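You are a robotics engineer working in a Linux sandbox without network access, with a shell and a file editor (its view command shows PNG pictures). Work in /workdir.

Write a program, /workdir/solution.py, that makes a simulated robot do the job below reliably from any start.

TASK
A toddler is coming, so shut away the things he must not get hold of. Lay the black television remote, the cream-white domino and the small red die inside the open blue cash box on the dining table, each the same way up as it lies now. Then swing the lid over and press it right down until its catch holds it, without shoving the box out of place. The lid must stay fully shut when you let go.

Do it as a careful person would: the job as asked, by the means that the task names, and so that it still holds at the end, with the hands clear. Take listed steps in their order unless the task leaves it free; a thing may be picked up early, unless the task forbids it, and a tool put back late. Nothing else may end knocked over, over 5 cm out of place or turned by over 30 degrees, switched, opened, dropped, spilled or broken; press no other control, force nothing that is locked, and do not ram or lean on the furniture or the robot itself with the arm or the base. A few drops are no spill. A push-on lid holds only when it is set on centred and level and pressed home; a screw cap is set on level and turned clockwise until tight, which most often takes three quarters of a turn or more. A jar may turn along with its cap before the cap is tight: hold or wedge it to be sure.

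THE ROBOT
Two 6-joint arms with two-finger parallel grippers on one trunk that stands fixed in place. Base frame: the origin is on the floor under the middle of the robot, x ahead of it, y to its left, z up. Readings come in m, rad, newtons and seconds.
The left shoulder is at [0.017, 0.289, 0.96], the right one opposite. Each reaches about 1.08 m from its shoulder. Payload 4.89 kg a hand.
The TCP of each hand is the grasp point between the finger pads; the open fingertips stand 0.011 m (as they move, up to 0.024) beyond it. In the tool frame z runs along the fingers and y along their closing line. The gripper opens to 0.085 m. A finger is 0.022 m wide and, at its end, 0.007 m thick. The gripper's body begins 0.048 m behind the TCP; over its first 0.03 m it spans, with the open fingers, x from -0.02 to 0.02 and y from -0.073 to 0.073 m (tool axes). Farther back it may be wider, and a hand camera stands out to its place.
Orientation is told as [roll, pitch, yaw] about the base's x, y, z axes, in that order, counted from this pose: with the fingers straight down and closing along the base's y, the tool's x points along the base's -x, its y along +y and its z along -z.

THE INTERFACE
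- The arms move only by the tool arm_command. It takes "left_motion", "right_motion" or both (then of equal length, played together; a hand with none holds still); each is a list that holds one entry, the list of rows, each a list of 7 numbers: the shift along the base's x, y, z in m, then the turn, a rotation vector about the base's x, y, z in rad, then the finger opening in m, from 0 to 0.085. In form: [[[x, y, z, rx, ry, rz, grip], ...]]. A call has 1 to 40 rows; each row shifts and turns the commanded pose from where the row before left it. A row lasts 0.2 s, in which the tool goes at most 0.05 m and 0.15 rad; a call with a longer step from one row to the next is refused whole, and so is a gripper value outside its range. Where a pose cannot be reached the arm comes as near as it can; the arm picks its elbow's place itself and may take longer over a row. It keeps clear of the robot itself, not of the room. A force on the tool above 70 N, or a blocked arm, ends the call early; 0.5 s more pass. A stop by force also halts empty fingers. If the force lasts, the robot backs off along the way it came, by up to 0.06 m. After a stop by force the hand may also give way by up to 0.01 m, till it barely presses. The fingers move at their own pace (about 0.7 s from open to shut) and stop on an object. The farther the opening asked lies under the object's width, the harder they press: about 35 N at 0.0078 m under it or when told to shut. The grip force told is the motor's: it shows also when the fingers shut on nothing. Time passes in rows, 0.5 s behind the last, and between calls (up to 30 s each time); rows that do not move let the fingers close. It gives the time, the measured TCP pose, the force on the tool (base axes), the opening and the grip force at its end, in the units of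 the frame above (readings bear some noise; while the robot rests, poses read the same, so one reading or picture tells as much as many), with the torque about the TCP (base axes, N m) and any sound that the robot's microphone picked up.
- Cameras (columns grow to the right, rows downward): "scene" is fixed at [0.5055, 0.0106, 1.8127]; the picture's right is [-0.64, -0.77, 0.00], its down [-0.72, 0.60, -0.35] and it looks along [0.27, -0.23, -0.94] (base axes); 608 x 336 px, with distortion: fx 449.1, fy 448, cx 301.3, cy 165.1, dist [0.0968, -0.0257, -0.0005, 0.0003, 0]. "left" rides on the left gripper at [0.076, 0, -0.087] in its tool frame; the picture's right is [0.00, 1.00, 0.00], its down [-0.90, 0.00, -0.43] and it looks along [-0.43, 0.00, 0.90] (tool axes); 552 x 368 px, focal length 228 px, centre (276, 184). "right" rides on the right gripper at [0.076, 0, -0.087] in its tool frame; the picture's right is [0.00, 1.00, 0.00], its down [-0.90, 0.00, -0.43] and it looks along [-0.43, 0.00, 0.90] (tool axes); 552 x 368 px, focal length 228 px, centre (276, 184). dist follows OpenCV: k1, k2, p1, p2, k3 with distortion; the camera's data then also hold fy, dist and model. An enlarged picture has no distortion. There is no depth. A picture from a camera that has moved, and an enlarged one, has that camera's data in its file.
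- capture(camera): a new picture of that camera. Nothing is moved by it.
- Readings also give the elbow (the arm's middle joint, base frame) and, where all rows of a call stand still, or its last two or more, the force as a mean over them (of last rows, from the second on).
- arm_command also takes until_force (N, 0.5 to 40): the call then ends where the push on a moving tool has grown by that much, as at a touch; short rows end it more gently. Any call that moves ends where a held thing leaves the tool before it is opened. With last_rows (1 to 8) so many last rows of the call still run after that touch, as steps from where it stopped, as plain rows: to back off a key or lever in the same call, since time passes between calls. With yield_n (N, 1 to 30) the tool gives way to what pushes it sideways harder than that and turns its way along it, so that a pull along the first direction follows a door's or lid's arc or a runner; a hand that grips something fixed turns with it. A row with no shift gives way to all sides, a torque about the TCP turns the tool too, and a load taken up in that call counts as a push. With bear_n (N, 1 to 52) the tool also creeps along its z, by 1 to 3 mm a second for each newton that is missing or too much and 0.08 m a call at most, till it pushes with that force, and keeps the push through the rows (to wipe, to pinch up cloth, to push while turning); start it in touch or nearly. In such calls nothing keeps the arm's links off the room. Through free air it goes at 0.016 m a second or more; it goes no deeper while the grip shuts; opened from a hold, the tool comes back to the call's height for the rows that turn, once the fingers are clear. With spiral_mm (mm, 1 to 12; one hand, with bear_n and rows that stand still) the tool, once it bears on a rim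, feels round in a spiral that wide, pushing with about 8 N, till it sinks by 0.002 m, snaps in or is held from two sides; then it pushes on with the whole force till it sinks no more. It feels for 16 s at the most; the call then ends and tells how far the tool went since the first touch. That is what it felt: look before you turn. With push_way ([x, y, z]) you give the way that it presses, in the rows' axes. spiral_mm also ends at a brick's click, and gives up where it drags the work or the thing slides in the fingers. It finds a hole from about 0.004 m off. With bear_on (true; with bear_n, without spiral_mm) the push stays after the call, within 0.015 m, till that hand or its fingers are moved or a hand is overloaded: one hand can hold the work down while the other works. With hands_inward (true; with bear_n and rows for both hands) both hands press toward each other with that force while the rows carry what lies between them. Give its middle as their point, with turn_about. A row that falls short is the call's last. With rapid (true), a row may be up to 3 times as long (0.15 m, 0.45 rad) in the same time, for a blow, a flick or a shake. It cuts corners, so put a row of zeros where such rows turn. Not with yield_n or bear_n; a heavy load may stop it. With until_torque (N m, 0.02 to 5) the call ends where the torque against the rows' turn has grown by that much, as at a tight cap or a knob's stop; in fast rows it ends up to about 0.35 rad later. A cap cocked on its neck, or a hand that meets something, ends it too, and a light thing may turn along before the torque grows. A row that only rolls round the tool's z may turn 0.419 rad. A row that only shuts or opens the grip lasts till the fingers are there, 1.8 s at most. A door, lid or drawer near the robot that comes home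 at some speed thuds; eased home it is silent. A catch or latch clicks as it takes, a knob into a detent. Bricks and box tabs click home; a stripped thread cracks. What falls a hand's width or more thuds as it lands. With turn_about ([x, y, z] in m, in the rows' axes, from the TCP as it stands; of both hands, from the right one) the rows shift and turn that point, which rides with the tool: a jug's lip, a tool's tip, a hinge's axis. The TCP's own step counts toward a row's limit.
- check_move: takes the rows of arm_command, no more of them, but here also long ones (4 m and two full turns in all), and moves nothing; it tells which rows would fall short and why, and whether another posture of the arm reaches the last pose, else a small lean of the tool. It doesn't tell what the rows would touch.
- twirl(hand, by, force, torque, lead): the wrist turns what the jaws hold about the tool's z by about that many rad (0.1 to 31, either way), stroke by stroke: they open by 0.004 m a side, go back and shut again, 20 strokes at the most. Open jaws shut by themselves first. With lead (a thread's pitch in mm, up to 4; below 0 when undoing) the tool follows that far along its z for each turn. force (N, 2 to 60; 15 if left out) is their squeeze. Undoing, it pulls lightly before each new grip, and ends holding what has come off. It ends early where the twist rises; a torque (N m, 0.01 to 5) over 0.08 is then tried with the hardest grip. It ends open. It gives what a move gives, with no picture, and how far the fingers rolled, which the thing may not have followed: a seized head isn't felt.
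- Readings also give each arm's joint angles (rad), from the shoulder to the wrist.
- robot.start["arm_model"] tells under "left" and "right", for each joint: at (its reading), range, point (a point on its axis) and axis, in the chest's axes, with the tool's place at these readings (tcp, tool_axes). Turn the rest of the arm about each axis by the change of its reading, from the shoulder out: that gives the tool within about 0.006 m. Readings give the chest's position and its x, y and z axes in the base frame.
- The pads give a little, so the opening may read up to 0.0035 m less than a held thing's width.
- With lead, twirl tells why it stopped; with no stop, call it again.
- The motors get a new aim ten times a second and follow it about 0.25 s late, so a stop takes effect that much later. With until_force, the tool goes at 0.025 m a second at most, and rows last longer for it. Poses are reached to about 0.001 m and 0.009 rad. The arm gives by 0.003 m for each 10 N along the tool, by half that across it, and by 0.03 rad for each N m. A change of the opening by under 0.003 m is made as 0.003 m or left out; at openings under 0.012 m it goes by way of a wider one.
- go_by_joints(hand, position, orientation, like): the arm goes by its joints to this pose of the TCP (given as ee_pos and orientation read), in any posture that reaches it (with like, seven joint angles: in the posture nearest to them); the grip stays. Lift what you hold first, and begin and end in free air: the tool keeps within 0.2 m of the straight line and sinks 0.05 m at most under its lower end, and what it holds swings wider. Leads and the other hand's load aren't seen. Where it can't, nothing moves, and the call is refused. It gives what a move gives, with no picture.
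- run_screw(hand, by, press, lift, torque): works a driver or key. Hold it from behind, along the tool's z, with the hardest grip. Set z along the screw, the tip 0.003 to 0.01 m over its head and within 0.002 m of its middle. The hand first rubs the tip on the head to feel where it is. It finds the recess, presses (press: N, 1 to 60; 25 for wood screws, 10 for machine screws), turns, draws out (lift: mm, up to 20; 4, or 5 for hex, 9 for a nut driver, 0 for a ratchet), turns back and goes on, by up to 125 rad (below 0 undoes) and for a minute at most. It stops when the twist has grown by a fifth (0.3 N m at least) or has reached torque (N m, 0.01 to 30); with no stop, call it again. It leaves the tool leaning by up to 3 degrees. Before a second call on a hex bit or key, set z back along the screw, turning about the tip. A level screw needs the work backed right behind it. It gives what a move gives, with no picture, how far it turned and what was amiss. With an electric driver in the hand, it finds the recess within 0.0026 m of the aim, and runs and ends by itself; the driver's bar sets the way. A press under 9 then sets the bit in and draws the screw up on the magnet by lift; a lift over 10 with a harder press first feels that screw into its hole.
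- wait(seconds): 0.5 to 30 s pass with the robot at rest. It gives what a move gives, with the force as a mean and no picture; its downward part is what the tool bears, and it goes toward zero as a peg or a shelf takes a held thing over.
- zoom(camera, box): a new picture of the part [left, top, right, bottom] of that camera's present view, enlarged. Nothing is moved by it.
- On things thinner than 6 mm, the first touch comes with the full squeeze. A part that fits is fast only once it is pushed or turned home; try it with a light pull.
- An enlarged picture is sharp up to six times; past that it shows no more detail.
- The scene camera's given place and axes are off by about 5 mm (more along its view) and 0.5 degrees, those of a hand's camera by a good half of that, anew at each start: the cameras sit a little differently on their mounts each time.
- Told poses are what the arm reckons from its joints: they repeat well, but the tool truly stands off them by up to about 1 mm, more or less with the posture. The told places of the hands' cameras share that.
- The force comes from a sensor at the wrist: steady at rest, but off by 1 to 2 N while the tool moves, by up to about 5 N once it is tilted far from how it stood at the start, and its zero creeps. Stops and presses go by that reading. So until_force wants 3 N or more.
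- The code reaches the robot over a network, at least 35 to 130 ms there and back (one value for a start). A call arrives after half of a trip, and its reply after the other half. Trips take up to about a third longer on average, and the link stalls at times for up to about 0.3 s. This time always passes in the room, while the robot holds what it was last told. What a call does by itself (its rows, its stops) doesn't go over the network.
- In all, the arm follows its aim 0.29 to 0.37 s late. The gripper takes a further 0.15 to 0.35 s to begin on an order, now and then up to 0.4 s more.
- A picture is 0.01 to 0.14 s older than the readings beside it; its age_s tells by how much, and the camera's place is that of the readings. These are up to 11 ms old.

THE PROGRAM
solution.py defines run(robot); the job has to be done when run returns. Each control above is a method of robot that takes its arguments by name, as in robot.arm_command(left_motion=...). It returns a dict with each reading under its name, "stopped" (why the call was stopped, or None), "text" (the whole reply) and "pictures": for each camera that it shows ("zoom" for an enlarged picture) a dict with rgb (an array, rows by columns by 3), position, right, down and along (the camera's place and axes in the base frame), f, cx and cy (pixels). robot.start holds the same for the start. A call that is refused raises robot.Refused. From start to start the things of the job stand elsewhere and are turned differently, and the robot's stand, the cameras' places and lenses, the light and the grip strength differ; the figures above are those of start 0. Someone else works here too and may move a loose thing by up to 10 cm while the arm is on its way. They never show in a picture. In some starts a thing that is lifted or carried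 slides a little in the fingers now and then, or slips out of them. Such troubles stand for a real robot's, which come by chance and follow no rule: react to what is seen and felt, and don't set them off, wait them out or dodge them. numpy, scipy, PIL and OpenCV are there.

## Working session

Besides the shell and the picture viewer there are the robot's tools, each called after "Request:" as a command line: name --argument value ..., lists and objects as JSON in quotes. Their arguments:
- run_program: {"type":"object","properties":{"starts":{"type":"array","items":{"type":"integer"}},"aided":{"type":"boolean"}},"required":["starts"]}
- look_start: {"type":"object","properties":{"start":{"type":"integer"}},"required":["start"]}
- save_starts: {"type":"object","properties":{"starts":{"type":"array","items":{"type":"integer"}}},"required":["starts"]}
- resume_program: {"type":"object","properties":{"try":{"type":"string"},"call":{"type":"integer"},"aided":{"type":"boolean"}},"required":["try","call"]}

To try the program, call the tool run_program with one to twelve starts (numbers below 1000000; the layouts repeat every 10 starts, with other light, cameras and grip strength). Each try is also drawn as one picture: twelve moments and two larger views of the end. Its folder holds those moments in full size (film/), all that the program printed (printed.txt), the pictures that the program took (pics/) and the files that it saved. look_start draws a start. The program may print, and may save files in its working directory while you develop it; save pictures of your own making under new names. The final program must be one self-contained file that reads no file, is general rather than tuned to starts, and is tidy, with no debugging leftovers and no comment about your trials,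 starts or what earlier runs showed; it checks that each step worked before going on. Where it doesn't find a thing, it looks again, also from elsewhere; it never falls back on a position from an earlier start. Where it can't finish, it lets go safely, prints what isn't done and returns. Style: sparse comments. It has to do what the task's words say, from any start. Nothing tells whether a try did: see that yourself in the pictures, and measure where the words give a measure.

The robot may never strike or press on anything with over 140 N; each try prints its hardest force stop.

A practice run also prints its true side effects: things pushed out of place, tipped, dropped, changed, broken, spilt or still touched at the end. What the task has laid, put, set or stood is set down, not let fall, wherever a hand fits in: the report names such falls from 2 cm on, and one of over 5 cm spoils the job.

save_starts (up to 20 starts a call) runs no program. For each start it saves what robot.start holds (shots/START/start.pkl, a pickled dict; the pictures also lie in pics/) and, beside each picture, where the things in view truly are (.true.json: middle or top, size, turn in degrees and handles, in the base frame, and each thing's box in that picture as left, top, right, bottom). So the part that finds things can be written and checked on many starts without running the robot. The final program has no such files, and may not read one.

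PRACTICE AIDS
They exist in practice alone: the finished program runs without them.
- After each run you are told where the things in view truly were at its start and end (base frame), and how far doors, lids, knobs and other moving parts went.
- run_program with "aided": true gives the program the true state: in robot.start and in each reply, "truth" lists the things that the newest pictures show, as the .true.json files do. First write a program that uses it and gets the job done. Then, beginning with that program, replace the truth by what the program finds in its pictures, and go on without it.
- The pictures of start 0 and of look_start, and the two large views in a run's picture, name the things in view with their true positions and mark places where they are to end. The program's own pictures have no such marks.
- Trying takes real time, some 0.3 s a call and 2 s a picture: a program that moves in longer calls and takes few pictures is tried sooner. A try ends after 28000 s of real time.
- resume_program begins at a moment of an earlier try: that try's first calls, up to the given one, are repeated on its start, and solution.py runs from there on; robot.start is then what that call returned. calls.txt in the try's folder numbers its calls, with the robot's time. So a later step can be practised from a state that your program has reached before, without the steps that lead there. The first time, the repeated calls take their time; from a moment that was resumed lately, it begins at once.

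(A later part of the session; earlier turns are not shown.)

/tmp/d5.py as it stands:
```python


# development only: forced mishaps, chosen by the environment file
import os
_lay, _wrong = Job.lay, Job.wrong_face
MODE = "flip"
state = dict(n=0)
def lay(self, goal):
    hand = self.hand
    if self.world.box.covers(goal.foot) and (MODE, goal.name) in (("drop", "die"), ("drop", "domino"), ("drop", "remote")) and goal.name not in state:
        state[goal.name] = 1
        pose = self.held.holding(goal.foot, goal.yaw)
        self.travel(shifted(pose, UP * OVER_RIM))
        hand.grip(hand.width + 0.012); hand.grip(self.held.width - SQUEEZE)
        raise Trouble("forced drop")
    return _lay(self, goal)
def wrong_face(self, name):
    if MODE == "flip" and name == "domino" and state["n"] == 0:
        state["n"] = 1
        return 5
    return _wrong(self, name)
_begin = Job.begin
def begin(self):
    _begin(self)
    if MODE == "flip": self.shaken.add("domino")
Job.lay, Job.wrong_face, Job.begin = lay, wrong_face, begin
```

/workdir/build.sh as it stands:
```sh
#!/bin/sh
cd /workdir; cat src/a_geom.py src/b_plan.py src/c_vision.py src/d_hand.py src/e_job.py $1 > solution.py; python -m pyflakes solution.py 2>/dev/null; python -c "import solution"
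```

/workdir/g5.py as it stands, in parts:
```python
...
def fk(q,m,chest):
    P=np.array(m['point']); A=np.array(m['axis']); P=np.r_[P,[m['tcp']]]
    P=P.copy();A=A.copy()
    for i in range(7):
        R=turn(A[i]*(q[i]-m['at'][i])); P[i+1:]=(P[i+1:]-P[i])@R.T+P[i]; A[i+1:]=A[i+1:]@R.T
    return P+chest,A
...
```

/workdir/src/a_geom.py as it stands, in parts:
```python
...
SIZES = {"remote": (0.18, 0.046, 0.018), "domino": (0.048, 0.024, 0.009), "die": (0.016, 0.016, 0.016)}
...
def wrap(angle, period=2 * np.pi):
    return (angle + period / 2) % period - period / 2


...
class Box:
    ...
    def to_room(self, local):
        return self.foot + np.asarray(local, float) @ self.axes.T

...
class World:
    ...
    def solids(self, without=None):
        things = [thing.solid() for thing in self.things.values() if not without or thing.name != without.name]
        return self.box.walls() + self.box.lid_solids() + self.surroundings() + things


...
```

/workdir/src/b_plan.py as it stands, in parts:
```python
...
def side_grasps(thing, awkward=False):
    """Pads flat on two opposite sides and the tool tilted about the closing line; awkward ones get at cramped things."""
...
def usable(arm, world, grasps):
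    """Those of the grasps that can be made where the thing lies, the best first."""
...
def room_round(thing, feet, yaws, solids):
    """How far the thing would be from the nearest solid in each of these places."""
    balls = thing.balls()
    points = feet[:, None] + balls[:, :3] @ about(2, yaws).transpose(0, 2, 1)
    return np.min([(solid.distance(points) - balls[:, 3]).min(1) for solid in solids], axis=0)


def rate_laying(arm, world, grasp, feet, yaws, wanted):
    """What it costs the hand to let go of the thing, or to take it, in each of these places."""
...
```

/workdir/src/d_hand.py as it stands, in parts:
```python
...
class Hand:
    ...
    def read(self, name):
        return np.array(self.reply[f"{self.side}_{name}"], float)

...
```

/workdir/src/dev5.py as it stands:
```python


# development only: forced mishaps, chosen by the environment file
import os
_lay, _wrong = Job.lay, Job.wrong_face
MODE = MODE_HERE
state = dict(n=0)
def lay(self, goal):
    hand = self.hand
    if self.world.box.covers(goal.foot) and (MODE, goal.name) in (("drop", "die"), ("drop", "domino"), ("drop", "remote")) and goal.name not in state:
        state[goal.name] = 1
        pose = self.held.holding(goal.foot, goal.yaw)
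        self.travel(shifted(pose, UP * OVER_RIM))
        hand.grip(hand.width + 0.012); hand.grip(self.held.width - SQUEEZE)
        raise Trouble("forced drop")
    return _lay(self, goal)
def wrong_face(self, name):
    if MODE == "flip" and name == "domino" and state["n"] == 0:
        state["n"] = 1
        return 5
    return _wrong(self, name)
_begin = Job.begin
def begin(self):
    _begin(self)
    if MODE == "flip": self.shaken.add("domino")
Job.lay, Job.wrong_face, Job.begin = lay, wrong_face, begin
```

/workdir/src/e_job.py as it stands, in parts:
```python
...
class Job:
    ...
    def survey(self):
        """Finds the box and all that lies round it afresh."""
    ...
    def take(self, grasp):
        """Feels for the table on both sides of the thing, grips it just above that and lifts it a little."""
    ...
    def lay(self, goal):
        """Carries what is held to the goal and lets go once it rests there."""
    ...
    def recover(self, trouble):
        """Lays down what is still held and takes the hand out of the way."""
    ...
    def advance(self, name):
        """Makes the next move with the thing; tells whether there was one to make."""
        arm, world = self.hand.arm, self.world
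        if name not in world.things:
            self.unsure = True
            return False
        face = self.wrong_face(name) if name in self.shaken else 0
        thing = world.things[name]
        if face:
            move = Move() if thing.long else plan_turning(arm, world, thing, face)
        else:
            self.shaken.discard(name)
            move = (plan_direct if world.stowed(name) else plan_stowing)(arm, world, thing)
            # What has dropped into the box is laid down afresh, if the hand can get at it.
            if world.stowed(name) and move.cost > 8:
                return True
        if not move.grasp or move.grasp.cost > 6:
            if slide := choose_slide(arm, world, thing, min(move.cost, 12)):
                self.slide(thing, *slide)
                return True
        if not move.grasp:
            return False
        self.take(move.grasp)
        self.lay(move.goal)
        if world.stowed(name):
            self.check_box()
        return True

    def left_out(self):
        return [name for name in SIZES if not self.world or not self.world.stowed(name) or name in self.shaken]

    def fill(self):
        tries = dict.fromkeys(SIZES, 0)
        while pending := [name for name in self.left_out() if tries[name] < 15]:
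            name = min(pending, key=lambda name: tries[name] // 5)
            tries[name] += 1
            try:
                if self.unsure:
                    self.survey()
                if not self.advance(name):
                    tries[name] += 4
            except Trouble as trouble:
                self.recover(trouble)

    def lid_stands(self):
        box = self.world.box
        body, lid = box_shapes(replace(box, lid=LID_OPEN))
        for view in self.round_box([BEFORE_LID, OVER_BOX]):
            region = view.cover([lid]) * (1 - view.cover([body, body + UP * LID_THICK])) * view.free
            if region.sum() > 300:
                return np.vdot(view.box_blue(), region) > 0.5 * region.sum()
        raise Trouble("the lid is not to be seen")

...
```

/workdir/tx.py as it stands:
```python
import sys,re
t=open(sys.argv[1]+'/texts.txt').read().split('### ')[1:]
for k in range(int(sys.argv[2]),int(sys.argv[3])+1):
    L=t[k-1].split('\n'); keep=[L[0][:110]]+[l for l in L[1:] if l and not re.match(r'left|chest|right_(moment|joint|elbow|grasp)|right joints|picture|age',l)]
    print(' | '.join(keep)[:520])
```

```bash
cd /workdir && cp -r src src_old/src_014 && python - <<'E'
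import re
p='src/e_job.py'; s=open(p).read()
old=s[s.index("    def fill(self):"):s.index("    def lid_stands")]
new='''    def fill(self):
        """Stows the things in their order; one that can't be got at waits until the others are in."""
        tries, stuck = dict.fromkeys(SIZES, 0), dict.fromkeys(SIZES, 0)
        while pending := [name for name in self.left_out() if tries[name] < 24 and stuck[name] < 3]:
            name = min(pending, key=lambda name: stuck[name] + tries[name] // 12)
            tries[name] += 1
            try:
                if self.unsure:
                    self.survey()
                if not self.advance(name):
                    stuck[name] += 1
                    self.unsure = True
            except Trouble as trouble:
                self.recover(trouble)

'''
s=s.replace(old,new)
s=s.replace('''        if name not in world.things:
            self.unsure = True
            return False
''','''        if name not in world.things:
            return False
''')
open(p,'w').write(s)
E
cat > src/dev6.py <<'E'


# development only: carries of the domino in a steeply tilted grasp
def fill(self):
    self.survey()
    arm, world = self.hand.arm, self.world
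    home = world.things["domino"]
    for k in range(6):
        try:
            if self.unsure: self.survey()
            thing = world.things["domino"]
            gs = usable(arm, world, [g for g in side_grasps(thing) if abs(g.kind[1]) > 0.75 and g.width > 0.04])
            best = None
            for g in gs[:2]:
                foot = world.box.to_room([-0.12, -0.42, 0]) if k % 2 == 0 else world.box.to_room([-0.16, -0.2, 0])
                yaws = np.radians(np.arange(0, 360, 15)); feet = np.tile(foot, (24, 1))
                c = rate_laying(arm, world, g, feet, yaws, 0.025) - 0.3 * np.abs(wrap(yaws - thing.yaw))
                if best is None or c.min() < best[0]: best = (c.min(), g, replace(thing, foot=foot, yaw=yaws[c.argmin()]))
            print(k, best[0], best[1].kind)
            if room_round(best[2], best[2].foot[None], np.array([best[2].yaw]), world.solids(thing))[0] < 0.01: print("occupied"); continue
            self.take(best[1]); self.lay(best[2])
        except Trouble as t:
            self.recover(t)
Job.fill = fill
E
grep survey runs/014_start4/events.txt | head -1 | cut -c1-250; ./build.sh "src/dev6.py src/dev3.py"
```

```text
 15    38 survey -> [ 0.8798 -0.0309  0.789 ] 0.002 lid 104.8 bowl [ 1.1038 -0.2629  0.789 ] | ['remote [ 0.8475 -0.3063  0.789 ] -27', 'domino [ 0.7405 -0.187   0.789 ] -34', 'die [ 0.9328 -0.4018  0.789 ] 2'] {'remote': True, 'domino': True, 'die':
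```

Request:
run_program --starts '[4]'

```text
start 4: the program crashed; ended at 38 s after 15 calls; force stops 0; side effects: none; picture: runs/015_start4/film.png
truly, at the start (base frame, m): television remote middle [0.849, -0.306, 0.799], turned 153.0 degrees; cash box top [0.88, -0.03, 0.794], turned 180.0 degrees; domino middle [0.741, -0.186, 0.794], turned 146.0 degrees; dice middle [0.934, -0.401, 0.798], turned -179.0 degrees; cash box lid middle [0.88, -0.16, 0.924], turned to 105.0 degrees (shut 0.0, open 105.0)
truly, at the end (base frame, m): television remote middle [0.849, -0.306, 0.799], turned 153.0 degrees; cash box top [0.88, -0.03, 0.794], turned 180.0 degrees; domino middle [0.741, -0.186, 0.794], turned 146.0 degrees; dice middle [0.934, -0.401, 0.798], turned -179.0 degrees; cash box lid middle [0.88, -0.16, 0.924], turned to 105.0 degrees (shut 0.0, open 105.0); television remote volume key middle [0.877, -0.32, 0.81], slid to -0.0 (shut 0.0, open 0.002); television remote channel down key middle [0.847, -0.305, 0.81], slid to -0.0 (shut 0.0, open 0.002); television remote channel up key middle [0.818, -0.291, 0.81], slid to -0.0 (shut 0.0, open 0.002); television remote power key middle [0.788, -0.276, 0.81], slid to -0.0 (shut 0.0, open 0.002); glass bowl middle [1.11, -0.26, 0.874], turned 180.0 degrees; cash box middle [0.88, -0.03, 0.816], turned 180.0 degrees
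truly, parts that move: cash box lid turns from 0 (shut) to 105 (open) degrees: 105 at the start, 105 to 105 on the way, 105 at the end; television remote power key slides from 0 (shut) to 2 (open) mm: -0 at the start, -0 to -0 on the way, -0 at the end; television remote channel up key slides from 0 (shut) to 2 (open) mm: -0 at the start, -0 to -0 on the way, -0 at the end; television remote channel down key slides from 0 (shut) to 2 (open) mm: -0 at the start, -0 to -0 on the way, -0 at the end; television remote volume key slides from 0 (shut) to 2 (open) mm: -0 at the start, -0 to -0 on the way, -0 at the end
calls 15 clock 38.2
Traceback (most recent call last):
  File "solution.py", line 1605, in run
    try: _run(spy)
         ~~~~^^^^^
  File "solution.py", line 1524, in run
    job.fill()
    ~~~~~~~~^^
  File "solution.py", line 1550, in fill
    print(k, best[0], best[1].kind)
             ~~~~^^^
TypeError: 'NoneType' object is not subscriptable
```

```bash
cd /workdir && python - <<'E'
p='src/dev6.py'; s=open(p).read()
s=s.replace("            best = None\n","            gs = gs or usable(arm, world, side_grasps(thing))\n            best = None\n").replace("range(6)","range(7)")
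s=s.replace("[-0.12, -0.42, 0]","[-0.12, -0.45, 0]").replace("[-0.16, -0.2, 0]","[-0.15, -0.24, 0]")
open(p,'w').write(s)
E
./build.sh "src/dev6.py src/dev3.py"
```

```text
(no output)
```

Request:
run_program --starts '[4]'

```text
start 4: the program ran to its end; ended at 364 s after 144 calls; force stops 0; side effects: none; picture: runs/016_start4/film.png
truly, at the start (base frame, m): television remote middle [0.849, -0.306, 0.799], turned 153.0 degrees; cash box top [0.88, -0.03, 0.794], turned 180.0 degrees; domino middle [0.741, -0.186, 0.794], turned 146.0 degrees; dice middle [0.934, -0.401, 0.798], turned -179.0 degrees; cash box lid middle [0.88, -0.16, 0.924], turned to 105.0 degrees (shut 0.0, open 105.0)
truly, at the end (base frame, m): television remote middle [0.849, -0.306, 0.799], turned 153.0 degrees; cash box top [0.88, -0.03, 0.794], turned 180.0 degrees; domino middle [0.762, -0.482, 0.794], turned -30.0 degrees; dice middle [0.934, -0.401, 0.798], turned -179.0 degrees; cash box lid middle [0.88, -0.16, 0.924], turned to 105.0 degrees (shut 0.0, open 105.0); television remote channel down key middle [0.847, -0.305, 0.81], slid to -0.0 (shut 0.0, open 0.002); television remote volume key middle [0.877, -0.32, 0.81], slid to -0.0 (shut 0.0, open 0.002); television remote channel up key middle [0.818, -0.291, 0.81], slid to -0.0 (shut 0.0, open 0.002); television remote power key middle [0.788, -0.276, 0.81], slid to -0.0 (shut 0.0, open 0.002); glass bowl middle [1.11, -0.26, 0.874], turned 180.0 degrees
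truly, parts that move: cash box lid turns from 0 (shut) to 105 (open) degrees: 105 at the start, 105 to 105 on the way, 105 at the end; television remote power key slides from 0 (shut) to 2 (open) mm: -0 at the start, -0 to -0 on the way, -0 at the end; television remote channel up key slides from 0 (shut) to 2 (open) mm: -0 at the start, -0 to -0 on the way, -0 at the end; television remote channel down key slides from 0 (shut) to 2 (open) mm: -0 at the start, -0 to -0 on the way, -0 at the end; television remote volume key slides from 0 (shut) to 2 (open) mm: -0 at the start, -0 to -0 on the way, -0 at the end
0 -0.7426521403059412 (0.048, np.float64(-0.5235987755982988), 0)
Setback: stopped in row 20 (right hand): the held thing left the tool; the commanded pose is now the measured one
1 0.03937006686582817 (0.048, np.float64(0.0), 0)
2 -0.45108267036732014 (0.048, np.float64(0.7853981633974483), 0)
3 0.5895346283247898 (0.048, np.float64(0.7853981633974483), 0)
4 -0.4528588969208145 (0.048, np.float64(0.7853981633974483), 0)
5 0.4324549956453 (0.048, np.float64(0.7853981633974483), 0)
6 -0.4528588969208145 (0.048, np.float64(0.7853981633974483), 0)
Not done: the remote is not in the box the right way up; the domino is not in the box the right way up; the die is not in the box the right way up; the lid is not latched
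calls 144 clock 364.3
```

```bash
cd /workdir && cut -c1-200 runs/016_start4/events.txt | head -16; python tx.py runs/016_start4 22 27
```

```text
 15    38 read_die -> 1
 15    38 survey -> [ 0.8799 -0.0309  0.7891] 0.002 lid 104.8 bowl [ 1.1039 -0.2629  0.7891] | ['remote [ 0.8475 -0.3064  0.7891] -27', 'domino [ 0.74   -0.187   0.7891] -35', 'die [ 0.9326 -0.4019  0
 15    38 take domino [ 0.74   -0.187   0.7891] -35 w0.048 o0.066 cost 0.4 skew 0.0 turn False pose [ 0.7377 -0.1903  0.815   0.4307 -0.2977  0.966 ]
 17    44 confirm -> domino [ 0.7397 -0.1878  0.7891] -35
 19    47 confirm -> domino [ 0.7397 -0.1881  0.7891] -35
 21    52    touch [ 0.5935 -0.3358  8.3729] (4, 0.001) [-0.1  0.2  0.7]
 24    56 take -> 0.0481
 24    56 lay domino [ 0.7607 -0.4811  0.7891] 150
 27    78 recover stopped in row 20 (right hand): the held thing left the tool; the commanded pose is now the measured one pose [ 0.7794 -0.4433  0.8303 -0.3062 -0.4253 -0.6275] width 0.0363
 43   115 survey -> [ 0.8802 -0.0314  0.789 ] 0.002 lid 104.7 bowl [ 1.1042 -0.2634  0.789 ] | ['remote [ 0.848  -0.3065  0.789 ] -27', 'die [ 0.9345 -0.4028  0.789 ] -5', 'domino [ 0.7899 -0.4348  0.
 43   115 take domino [ 0.7899 -0.4348  0.789 ] 75 w0.048 o0.066 cost 0.0 skew 0.0 turn False pose [ 0.7899 -0.4348  0.8123  0.     -0.     -0.2671]
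 45   120 confirm -> domino [ 0.789  -0.4343  0.789 ] 75
 47   123 confirm -> domino [ 0.7875 -0.4337  0.789 ] 75
 49   128    touch [0.376  0.5681 8.2659] (4, 0.001) [ 0.1 -0.3  1. ]
 52   132 take -> 0.0481
 52   132 lay domino [ 0.7307 -0.2717  0.789 ] 75
22 arm_command {} | clock: 52.7 | right_ee_pos: [0.7378, -0.1914, 0.8152] | right_orientation: [-0.007, -0.522, 0.965] | right_ft_force: [-0.5, 0.4, -0.1] | right_grip_width: 0.0665
23 arm_command {} | clock: 54.7 | right_ee_pos: [0.7378, -0.1915, 0.8154] | right_orientation: [-0.007, -0.522, 0.965] | right_ft_force: [-0.6, -0.1, 0.1] | right_mean force: [-0.55, 0.02, 0.02] | right_grip_width: 0.0481
24 arm_command {} | clock: 56.0 | right_ee_pos: [0.735, -0.1944, 0.8299] | right_orientation: [0.002, -0.52, 0.969] | right_ft_force: [-0.5, 0.0, -0.1] | right_grip_width: 0.0481
25 arm_command {} | clock: 70.0 | right_ee_pos: [0.7808, -0.256, 0.8758] | right_orientation: [0.002, -0.52, 0.969] | right_ft_force: [-1.3, 0.4, 0.1] | right_grip_width: 0.0481
26 arm_command {} | clock: 73.5 | right_ee_pos: [0.8047, -0.4086, 0.8319] | right_orientation: [0.002, -0.522, 0.96] | right_ft_force: [-0.9, 0.4, -0.5] | right_grip_width: 0.0481
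27 arm_command {} | clock: 77.9 | right_ee_pos: [0.7794, -0.4433, 0.8303] | right_orientation: [0.002, -0.524, -0.628] | right_ft_force: [-2.0, 0.0, 0.7] | right_grip_width: 0.0363 | stopped in row 20 (right hand): the held thing left the tool; the commanded pose is now the measured one
```

```bash
cd /workdir && sed 's/MODE_HERE/"drop"/' src/dev5.py > /tmp/d5.py; ./build.sh "/tmp/d5.py src/dev3.py"
```

```text
(no output)
```

Request:
run_program --starts '[20,21,23]'

```text
start 20: the program ran to its end; ended at 772 s after 282 calls; force stops 0; side effects: none; picture: runs/017_start20/film.png
truly, at the start (base frame, m): television remote middle [0.834, -0.303, 0.799], turned -98.0 degrees; cash box top [0.88, -0.08, 0.794], turned -180.0 degrees; domino middle [0.74, -0.222, 0.794], turned -52.0 degrees; dice middle [0.806, -0.426, 0.798], turned 19.0 degrees; cash box lid middle [0.88, -0.21, 0.924], turned to 105.0 degrees (shut 0.0, open 105.0)
truly, at the end (base frame, m): television remote middle [0.868, -0.086, 0.803], turned 179.0 degrees; cash box top [0.88, -0.08, 0.794], turned -180.0 degrees; dice middle [0.79, -0.14, 0.802], turned -24.0 degrees; cash box lid middle [0.88, -0.078, 0.866], turned to -0.0 degrees (shut 0.0, open 105.0); cash box middle [0.88, -0.08, 0.816], turned -180.0 degrees; television remote power key middle [0.8, -0.085, 0.814], slid to -0.0 (shut 0.0, open 0.002); glass bowl middle [1.11, -0.31, 0.874], turned -180.0 degrees
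truly, parts that move: cash box lid turns from 0 (shut) to 105 (open) degrees: 105 at the start, -0 to 105 on the way, -0 at the end; television remote volume key slides from 0 (shut) to 2 (open) mm: -0 at the start, -0 to -0 on the way, -0 at the end; television remote channel down key slides from 0 (shut) to 2 (open) mm: -0 at the start, -0 to -0 on the way, -0 at the end; television remote channel up key slides from 0 (shut) to 2 (open) mm: -0 at the start, -0 to -0 on the way, -0 at the end; television remote power key slides from 0 (shut) to 2 (open) mm: -0 at the start, -0 to -0 on the way, -0 at the end
Setback: forced drop
Setback: forced drop
Setback: forced drop
Not done: the die is not in the box the right way up
calls 282 clock 771.8

start 21: the program ran to its end; ended at 790 s after 290 calls; force stops 0; side effects: domino was dropped, not set down; tv remote was dropped, not set down; television remote was let fall 6 cm into its place; domino was let fall 6 cm into its place; picture: runs/017_start21/film.png
truly, at the start (base frame, m): television remote middle [0.884, -0.318, 0.799], turned -53.0 degrees; cash box top [0.88, -0.03, 0.794], turned 180.0 degrees; domino middle [0.872, -0.171, 0.794], turned -85.0 degrees; dice middle [0.752, -0.197, 0.798], turned 18.0 degrees; cash box lid middle [0.88, -0.16, 0.924], turned to 105.0 degrees (shut 0.0, open 105.0)
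truly, at the end (base frame, m): television remote middle [0.87, -0.035, 0.803], turned 0.0 degrees; cash box top [0.88, -0.03, 0.794], turned 180.0 degrees; domino middle [0.825, 0.02, 0.798], turned -172.0 degrees; dice middle [0.819, -0.084, 0.802], turned 96.0 degrees; cash box lid middle [0.88, -0.028, 0.866], turned to -0.0 degrees (shut 0.0, open 105.0); television remote channel down key middle [0.872, -0.035, 0.814], slid to -0.0 (shut 0.0, open 0.002); television remote channel up key middle [0.905, -0.035, 0.814], slid to -0.0 (shut 0.0, open 0.002); television remote volume key middle [0.839, -0.035, 0.814], slid to -0.0 (shut 0.0, open 0.002); cash box middle [0.88, -0.03, 0.816], turned 180.0 degrees; television remote power key middle [0.938, -0.035, 0.814], slid to -0.0 (shut 0.0, open 0.002); glass bowl middle [1.11, -0.26, 0.874], turned 180.0 degrees
truly, parts that move: cash box lid turns from 0 (shut) to 105 (open) degrees: 105 at the start, -0 to 105 on the way, -0 at the end; television remote volume key slides from 0 (shut) to 2 (open) mm: -0 at the start, -0 to -0 on the way, -0 at the end; television remote channel down key slides from 0 (shut) to 2 (open) mm: -0 at the start, -0 to -0 on the way, -0 at the end; television remote channel up key slides from 0 (shut) to 2 (open) mm: -0 at the start, -0 to -0 on the way, -0 at the end; television remote power key slides from 0 (shut) to 2 (open) mm: -0 at the start, -0 to -0 on the way, -0 at the end
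Setback: forced drop
Setback: forced drop
Setback: stopped in row 31 (right hand): the held thing left the tool; the commanded pose is now the measured one
Setback: stopped in row 10 (right hand): the held thing left the tool; the commanded pose is now the measured one
Done: all three things are in the box and its lid is latched.
calls 290 clock 790.0

start 23: the program ran to its end; ended at 411 s after 150 calls; force stops 0; side effects: domino was dropped, not set down; tv remote was dropped, not set down; television remote was let fall 7 cm into its place; domino was let fall 6 cm into its place; picture: runs/017_start23/film.png
truly, at the start (base frame, m): television remote middle [0.838, -0.374, 0.799], turned 75.0 degrees; cash box top [0.88, -0.03, 0.794], turned -180.0 degrees; domino middle [0.696, -0.285, 0.794], turned -49.0 degrees; dice middle [0.952, -0.347, 0.798], turned 100.0 degrees; cash box lid middle [0.88, -0.16, 0.924], turned to 105.0 degrees (shut 0.0, open 105.0)
truly, at the end (base frame, m): television remote middle [0.87, -0.035, 0.803], turned 0.0 degrees; cash box top [0.88, -0.03, 0.794], turned -180.0 degrees; domino middle [0.826, 0.015, 0.798], turned 4.0 degrees; dice middle [0.802, -0.087, 0.802], turned -29.0 degrees; cash box lid middle [0.88, -0.028, 0.866], turned to -0.0 degrees (shut 0.0, open 105.0); cash box middle [0.88, -0.03, 0.816], turned -180.0 degrees; glass bowl middle [1.11, -0.26, 0.874], turned -180.0 degrees
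truly, parts that move: cash box lid turns from 0 (shut) to 105 (open) degrees: 105 at the start, -0 to 105 on the way, -0 at the end; television remote power key slides from 0 (shut) to 2 (open) mm: -0 at the start, -0 to -0 on the way, -0 at the end; television remote channel up key slides from 0 (shut) to 2 (open) mm: -0 at the start, -0 to -0 on the way, -0 at the end; television remote channel down key slides from 0 (shut) to 2 (open) mm: -0 at the start, -0 to -0 on the way, -0 at the end; television remote volume key slides from 0 (shut) to 2 (open) mm: -0 at the start, -0 to -0 on the way, -0 at the end
Setback: forced drop
Setback: forced drop
Setback: forced drop
Done: all three things are in the box and its lid is latched.
calls 150 clock 410.9
```

```bash
cd /workdir && for s in 23 21 20; do echo == $s; grep -v -E "touch|confirm" runs/017_start$s/events.txt | cut -c1-260; done
```

```text
== 23
 15    39 read_die -> 1
 15    39 survey -> [ 0.8807 -0.0304  0.7904] 6.288 lid 104.9 bowl [ 1.1047 -0.2624  0.7904] | ['remote [ 0.8368 -0.3749  0.7904] 75', 'domino [ 0.6952 -0.2871  0.7904] -50', 'die [ 0.9511 -0.3478  0.7904] 8'] {'remote': True, 'domino': True, 'die': 1}
 15    39 take remote [ 0.8368 -0.3749  0.7904] 75 w0.046 o0.064 cost 1.1 skew 0.0 turn False pose [ 0.8313 -0.396   0.8182  0.5908 -0.1554  1.3135]
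 24    61 take -> 0.0461
 24    61 lay remote [ 0.8679 -0.0359  0.7944] 360
 30    92 recover forced drop pose [ 0.8458 -0.0356  0.8964  0.0108 -0.6069  0.0106] width 0.0340
 44   121 survey -> [ 0.8809 -0.03    0.7898] 0.003 lid 105.0 bowl [ 1.1049 -0.27    0.7898] | ['remote [ 0.8649 -0.0365  0.7938] -2', 'domino [ 0.6952 -0.2867  0.7898] -49', 'die [ 0.9524 -0.3486  0.7898] 10'] {'remote': True, 'domino': True, 'die': 1}
 47   133 wrong_face -> 0
 47   133 take remote [ 0.8649 -0.0365  0.7938] -2 w0.046 o0.056 cost 3.0 skew 0.0 turn False pose [ 0.8431 -0.0355  0.8216 -0.026  -0.6103 -0.0426]
 56   151 take -> 0.0461
 56   151 lay remote [ 0.868  -0.0355  0.7938] 0
 62   164 lay -> 
 64   166 check_box -> ['domino [ 0.6952 -0.2867  0.7898] -49', 'die [ 0.9524 -0.3486  0.7898] 10', 'remote [ 0.8671 -0.0351  0.7938] -2']
 64   166 take domino [ 0.6952 -0.2867  0.7898] -49 w0.048 o0.066 cost 0.1 skew 0.0 turn False pose [ 0.6966 -0.2854  0.8147 -0.1154  0.131   0.7223]
 75   190 take -> 0.048
 75   190 lay domino [0.8263 0.0136 0.7938] 8
 82   217 recover forced drop pose [ 0.8256  0.0155  0.8923 -0.1728 -0.0275  1.7172] width 0.0360
 96   248 survey -> [ 0.8805 -0.0306  0.7904] 0.004 lid 104.9 bowl [ 1.1045 -0.2626  0.7904] | ['remote [ 0.8681 -0.0373  0.7944] -0', 'domino [0.8246 0.0135 0.7944] 4', 'die [ 0.9526 -0.3492  0.7904] 9'] {'remote': True, 'domino': True, 'die': 1}
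 99   258 wrong_face -> 0
 99   258 take die [ 0.9526 -0.3492  0.7904] 9 w0.016 o0.034 cost 0.1 skew 0.0 turn False pose [ 0.9487 -0.3498  0.8201  0.0404 -0.2587  0.155 ]
110   281 take -> 0.016
110   281 lay die [ 0.7999 -0.0861  0.7944] 239
117   311 recover forced drop pose [ 0.8022 -0.0833  0.8985 -0.2198  0.1351 -2.1104] width 0.0036
131   343 survey -> [ 0.8807 -0.0299  0.7902] 6.286 lid 105.1 bowl [ 1.1047 -0.2619  0.7902] | ['remote [ 0.8683 -0.0364  0.7942] 0', 'domino [0.825  0.0138 0.7942] 4', 'die [ 0.8025 -0.0874  0.7942] -27'] {'remote': True, 'domino': True, 'die': 1}
134   353 read_die -> 0
134   353 wrong_face -> 0
136   360 lid_stands -> True
143   386 lid_stands -> False
150   411 press_lid -> True
### 139 arm_command heard: click
== 21
 15    37 read_die -> 1
 15    37 survey -> [ 0.8802 -0.0294  0.7912] 6.285 lid 105.0 bowl [ 1.1042 -0.2614  0.7912] | ['remote [ 0.8821 -0.318   0.7912] -53', 'domino [ 0.8704 -0.1722  0.7912] -85', 'die [ 0.7506 -0.1974  0.7912] 18'] {'remote': True, 'domino': True, 'die': 1}
 15    37 take remote [ 0.8821 -0.318   0.7912] -53 w0.046 o0.064 cost 0.0 skew 0.0 turn False pose [ 0.8821 -0.318   0.8166  0.     -0.     -0.9281]
 25    64 take -> 0.0459
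 25    64 lay remote [ 0.8502 -0.4494  0.7912] 315
 31    76 lay -> 
 31    76 take remote [ 0.8502 -0.4494  0.7912] 315 w0.046 o0.064 cost 1.6 skew 0.0 turn False pose [ 0.8247 -0.4239  0.8192 -0.3702 -0.3702 -0.7854]
 40    95 take -> 0.0459
 40    95 lay remote [ 0.8692 -0.0344  0.7952] 360
 47   129 recover forced drop pose [ 0.8326 -0.0344  0.8966  0.0084 -0.525   0.0039] width 0.0343
 61   157 survey -> [ 0.8801 -0.0297  0.7913] 6.285 lid 105.0 bowl [ 1.1041 -0.2617  0.7913] | ['remote [ 0.8636 -0.0351  0.7953] -6', 'domino [ 0.8703 -0.1722  0.7913] -85', 'die [ 0.751  -0.1972  0.7913] 19'] {'remote': True, 'domino': True, 'die': 1}
 64   169 wrong_face -> 0
 64   169 take remote [ 0.8636 -0.0351  0.7953] -6 w0.046 o0.064 cost 2.7 skew 0.0 turn False pose [ 0.8419 -0.0328  0.8231 -0.0625 -0.6077 -0.1025]
 73   188 take -> 0.0459
 73   188 lay remote [ 0.868  -0.035   0.7953] 360
 79   201 lay -> 
 81   203 check_box -> ['domino [ 0.8703 -0.1722  0.7913] -85', 'die [ 0.751  -0.1972  0.7913] 19', 'remote [ 0.8672 -0.0352  0.7953] 360']
 81   203 take domino [ 0.8703 -0.1722  0.7913] -85 w0.024 o0.042 cost 1.1 skew 0.0 turn False pose [ 0.8711 -0.1815  0.8179  0.783   0.0617  1.6494]
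 92   230 take -> 0.024
 92   230 lay domino [ 0.8201 -0.3597  0.7913] 255
 98   243 lay -> 
 98   243 take domino [ 0.8201 -0.3597  0.7913] 255 w0.048 o0.066 cost 0.0 skew 0.0 turn False pose [ 0.8182 -0.3592  0.8162 -0.0452 -0.1686 -0.2618]
107   264 take -> 0.0481
107   264 lay domino [0.8252 0.0138 0.7953] 547
114   292 recover forced drop pose [ 0.825   0.0161  0.8948 -0.1649 -0.019  -1.4382] width 0.0359
128   321 survey -> [ 0.8799 -0.0299  0.7911] 0.001 lid 105.0 bowl [ 1.1039 -0.2619  0.7911] | ['remote [ 0.8684 -0.0358  0.7951] 360', 'domino [0.824  0.0193 0.7951] 8', 'die [ 0.751  -0.1971  0.7911] 16'] {'remote': True, 'domino': True, 'die': 1}
131   332 wrong_face -> 0
131   332 take die [ 0.751  -0.1971  0.7911] 16 w0.016 o0.034 cost 0.8 skew 0.0 turn False pose [ 0.7536 -0.2063  0.8194  0.7562  0.212  -1.2975]
142   358 take -> 0.0159
142   358 lay die [ 0.827  -0.0862  0.7951] 189
143   376 recover stopped in row 31 (right hand): the held thing left the tool; the commanded pose is now the measured one pose [ 0.6982 -0.2294  0.8347  0.0661  0.0361  0.4067] width 0.0035
157   405 survey -> [ 0.8798 -0.0295  0.791 ] 6.285 lid 105.0 bowl [ 1.1038 -0.2615  0.791 ] | ['remote [ 0.8684 -0.0357  0.795 ] 359', 'domino [0.8237 0.0194 0.795 ] 8', 'die [ 0.8287 -0.4444  0.791 ] 23'] {'remote': True, 'domino': True, 'die': 1}
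174   452 read_die -> 4
174   452 wrong_face -> 4
174   452 take die [ 0.8302 -0.4462  0.791 ] 9 w0.016 o0.034 cost 0.5 skew 0.0 turn True pose [ 0.8334 -0.4666  0.8148  1.034   0.1655 -1.4121]
184   476 take -> 0.0159
184   476 lay die [ 0.8198 -0.4495  0.791 ] 15
185   479 recover stopped in row 10 (right hand): the held thing left the tool; the commanded pose is now the measured one pose [ 0.8285 -0.4639  0.8406  0.5216  0.0618 -1.3872] width 0.0041
199   509 survey -> [ 0.88   -0.0296  0.7917] 6.285 lid 105.1 bowl [ 1.104  -0.2616  0.7917] | ['remote [ 0.8682 -0.036   0.7957] 360', 'domino [0.8237 0.0194 0.7957] 8', 'die [ 0.8405 -0.4793  0.7917] 10'] {'remote': True, 'domino': True, 'die': 1}
203   522 read_die -> 5
203   522 wrong_face -> 5
203   522 take die [ 0.8389 -0.4753  0.7917] -9 w0.016 o0.034 cost 0.5 skew 0.0 turn True pose [ 0.8356 -0.4957  0.8155  1.0334 -0.1696 -1.7335]
212   541 take -> 0.0159
212   541 lay die [ 0.82   -0.4496  0.7917] 30
218   556 lay -> 
232   590 read_die -> 4
232   590 wrong_face -> 4
232   590 take die [ 0.8216 -0.4516  0.7917] 51 w0.016 o0.034 cost 0.9 skew 0.0 turn True pose [ 0.8338 -0.4615  0.8204  0.3295  0.4069  2.461 ]
242   619 take -> 0.0159
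242   619 lay die [ 0.82   -0.4496  0.7917] 195
251   658 lay -> 
253   665 read_die -> 0
253   665 wrong_face -> 0
253   665 take die [ 0.8196 -0.4492  0.7917] 194 w0.016 o0.034 cost 0.7 skew 0.0 turn False pose [ 0.8217 -0.4577  0.8207  0.6777  0.1675 -1.3284]
262   685 take -> 0.0159
262   685 lay die [ 0.819  -0.0851  0.7957] 366
272   728 lay -> 
274   734 check_box -> ['remote [ 0.8672 -0.0338  0.7957] 357', 'domino [0.8234 0.0194 0.7957] 8', 'die [ 0.8175 -0.0836  0.7957] 362']
276   739 lid_stands -> True
283   765 lid_stands -> False
290   790 press_lid -> True
### 279 arm_command heard: click
== 20
 16    43 read_die -> 1
 16    43 survey -> [ 0.8793 -0.0799  0.7875] 6.282 lid 104.6 bowl [ 1.1033 -0.3119  0.7875] | ['remote [ 0.8333 -0.3031  0.7875] 82', 'domino [ 0.7393 -0.2222  0.7875] -54', 'die [ 0.8061 -0.4263  0.7875] 17'] {'remote': True, 'domino': True, 'die': 1}
 16    43 take remote [ 0.8333 -0.3031  0.7875] 82 w0.046 o0.064 cost 1.0 skew 0.0 turn False pose [ 0.8303 -0.324   0.8156  0.5183 -0.0745  1.428 ]
 25    64 take -> 0.046
 25    64 lay remote [ 0.8656 -0.0865  0.7915] 360
 32    94 recover forced drop pose [ 0.8447 -0.0878  0.8936  0.0042 -0.523   0.0028] width 0.0343
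 47   125 survey -> [ 0.8797 -0.0797  0.7872] 0.001 lid 104.8 bowl [ 1.1037 -0.3117  0.7872] | ['remote [ 0.8641 -0.0887  0.7912] 2', 'domino [ 0.7391 -0.2227  0.7872] -53', 'die [ 0.8063 -0.4266  0.7872] 15'] {'remote': True, 'domino': True, 'die': 1}
 50   136 wrong_face -> 0
 50   136 take remote [ 0.8641 -0.0887  0.7912] 2 w0.046 o0.056 cost 4.5 skew 0.0 turn False pose [ 0.8431 -0.0894  0.8192  0.0165 -0.5233  0.0316]
 59   154 take -> 0.0463
 59   154 lay remote [ 0.866  -0.0861  0.7912] 0
 65   166 lay -> 
 67   169 check_box -> ['domino [ 0.7391 -0.2227  0.7872] -53', 'die [ 0.8063 -0.4266  0.7872] 15', 'remote [ 0.8666 -0.0868  0.7912] -0']
 67   169 take domino [ 0.7391 -0.2227  0.7872] -53 w0.048 o0.066 cost 0.8 skew 0.0 turn False pose [ 0.7359 -0.2251  0.8132  0.3173 -0.4165  0.6509]
 78   194 take -> 0.0481
 78   194 lay domino [ 0.9397 -0.4997  0.7872] 300
 85   220 lay -> 
 85   220 take domino [ 0.9397 -0.4997  0.7872] 300 w0.048 o0.066 cost 0.0 skew 0.0 turn False pose [ 0.938  -0.5006  0.8121  0.0873 -0.1511  0.5236]
 94   237 take -> 0.0481
 94   237 lay domino [ 0.8313 -0.0352  0.7912] 180
101   269 recover forced drop pose [ 0.8316 -0.0333  0.8902 -0.174   0.0056 -1.5803] width 0.0359
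116   302 survey -> [ 0.8796 -0.0797  0.7871] 6.283 lid 104.8 bowl [ 1.1036 -0.3117  0.7871] | ['remote [ 0.8662 -0.0871  0.7911] 0', 'domino [ 0.8316 -0.0354  0.7911] -2', 'die [ 0.8063 -0.4269  0.7871] 15'] {'remote': True, 'domino': True, 'die': 1}
119   314 wrong_face -> 0
119   314 take domino [ 0.8316 -0.0354  0.7911] -2 w0.048 o0.066 cost 3.0 skew 0.0 turn False pose [ 0.8317 -0.0335  0.816  -0.1744  0.0067  1.5324]
128   333 take -> 0.0481
128   333 lay domino [ 0.8326 -0.0353  0.7911] 360
134   345 lay -> 
136   351 check_box -> ['die [ 0.8063 -0.4269  0.7871] 15', 'remote [ 0.8665 -0.0869  0.7911] 0', 'domino [ 0.8317 -0.0341  0.7911] 359']
136   351 take die [ 0.8063 -0.4269  0.7871] 15 w0.016 o0.034 cost 0.7 skew 0.0 turn False pose [ 0.8085 -0.4354  0.8161  0.6754  0.1767 -1.3149]
147   377 take -> 0.0161
147   377 lay die [ 0.8191 -0.1363  0.7911] 540
155   413 recover forced drop pose [ 0.8189 -0.1277  0.894  -0.7    -0.0026  1.5756] width 0.0039
170   447 survey -> [ 0.8796 -0.0797  0.7873] 0.001 lid 104.8 bowl [ 1.1036 -0.3117  0.7873] | ['remote [ 0.8661 -0.0874  0.7913] 0', 'domino [ 0.8317 -0.0347  0.7913] 360', 'die [ 0.7903 -0.1408  0.7913] 4'] {'remote': True, 'domino': True, 'die': 1}
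189   505 read_die -> 3
189   505 wrong_face -> 3
202   535 survey -> [ 0.8794 -0.0798  0.7873] -0.000 lid 104.8 bowl [ 1.1034 -0.3118  0.7873] | ['remote [ 0.8661 -0.0864  0.7913] -1', 'domino [ 0.8317 -0.0346  0.7913] 361', 'die [ 0.7899 -0.1408  0.7913] 3'] {'remote': True, 'domino': True, 'die': 1}
221   593 read_die -> 3
221   593 wrong_face -> 3
234   622 survey -> [ 0.8798 -0.0796  0.788 ] -0.001 lid 104.8 bowl [ 1.1038 -0.3116  0.788 ] | ['remote [ 0.8661 -0.0858  0.792 ] -1', 'domino [ 0.8317 -0.0343  0.792 ] 360', 'die [ 0.7902 -0.1409  0.792 ] 4'] {'remote': True, 'domino': True, 'die': 1}
253   681 read_die -> 3
253   681 wrong_face -> 3
255   688 lid_stands -> True
268   716 survey -> [ 0.8795 -0.0799  0.7879] 0.001 lid 104.7 bowl [ 1.1035 -0.3119  0.7879] | ['remote [ 0.8662 -0.0864  0.7919] -1', 'domino [ 0.8314 -0.0345  0.7919] 360', 'die [ 0.7906 -0.1412  0.7919] 5'] {'remote': True, 'domino': True, 'die': 1}
275   747 lid_stands -> False
282   772 press_lid -> True
### 271 arm_command heard: click
```

```bash
cd /workdir && ./build.sh src/dev3.py
```

```text
(no output)
```

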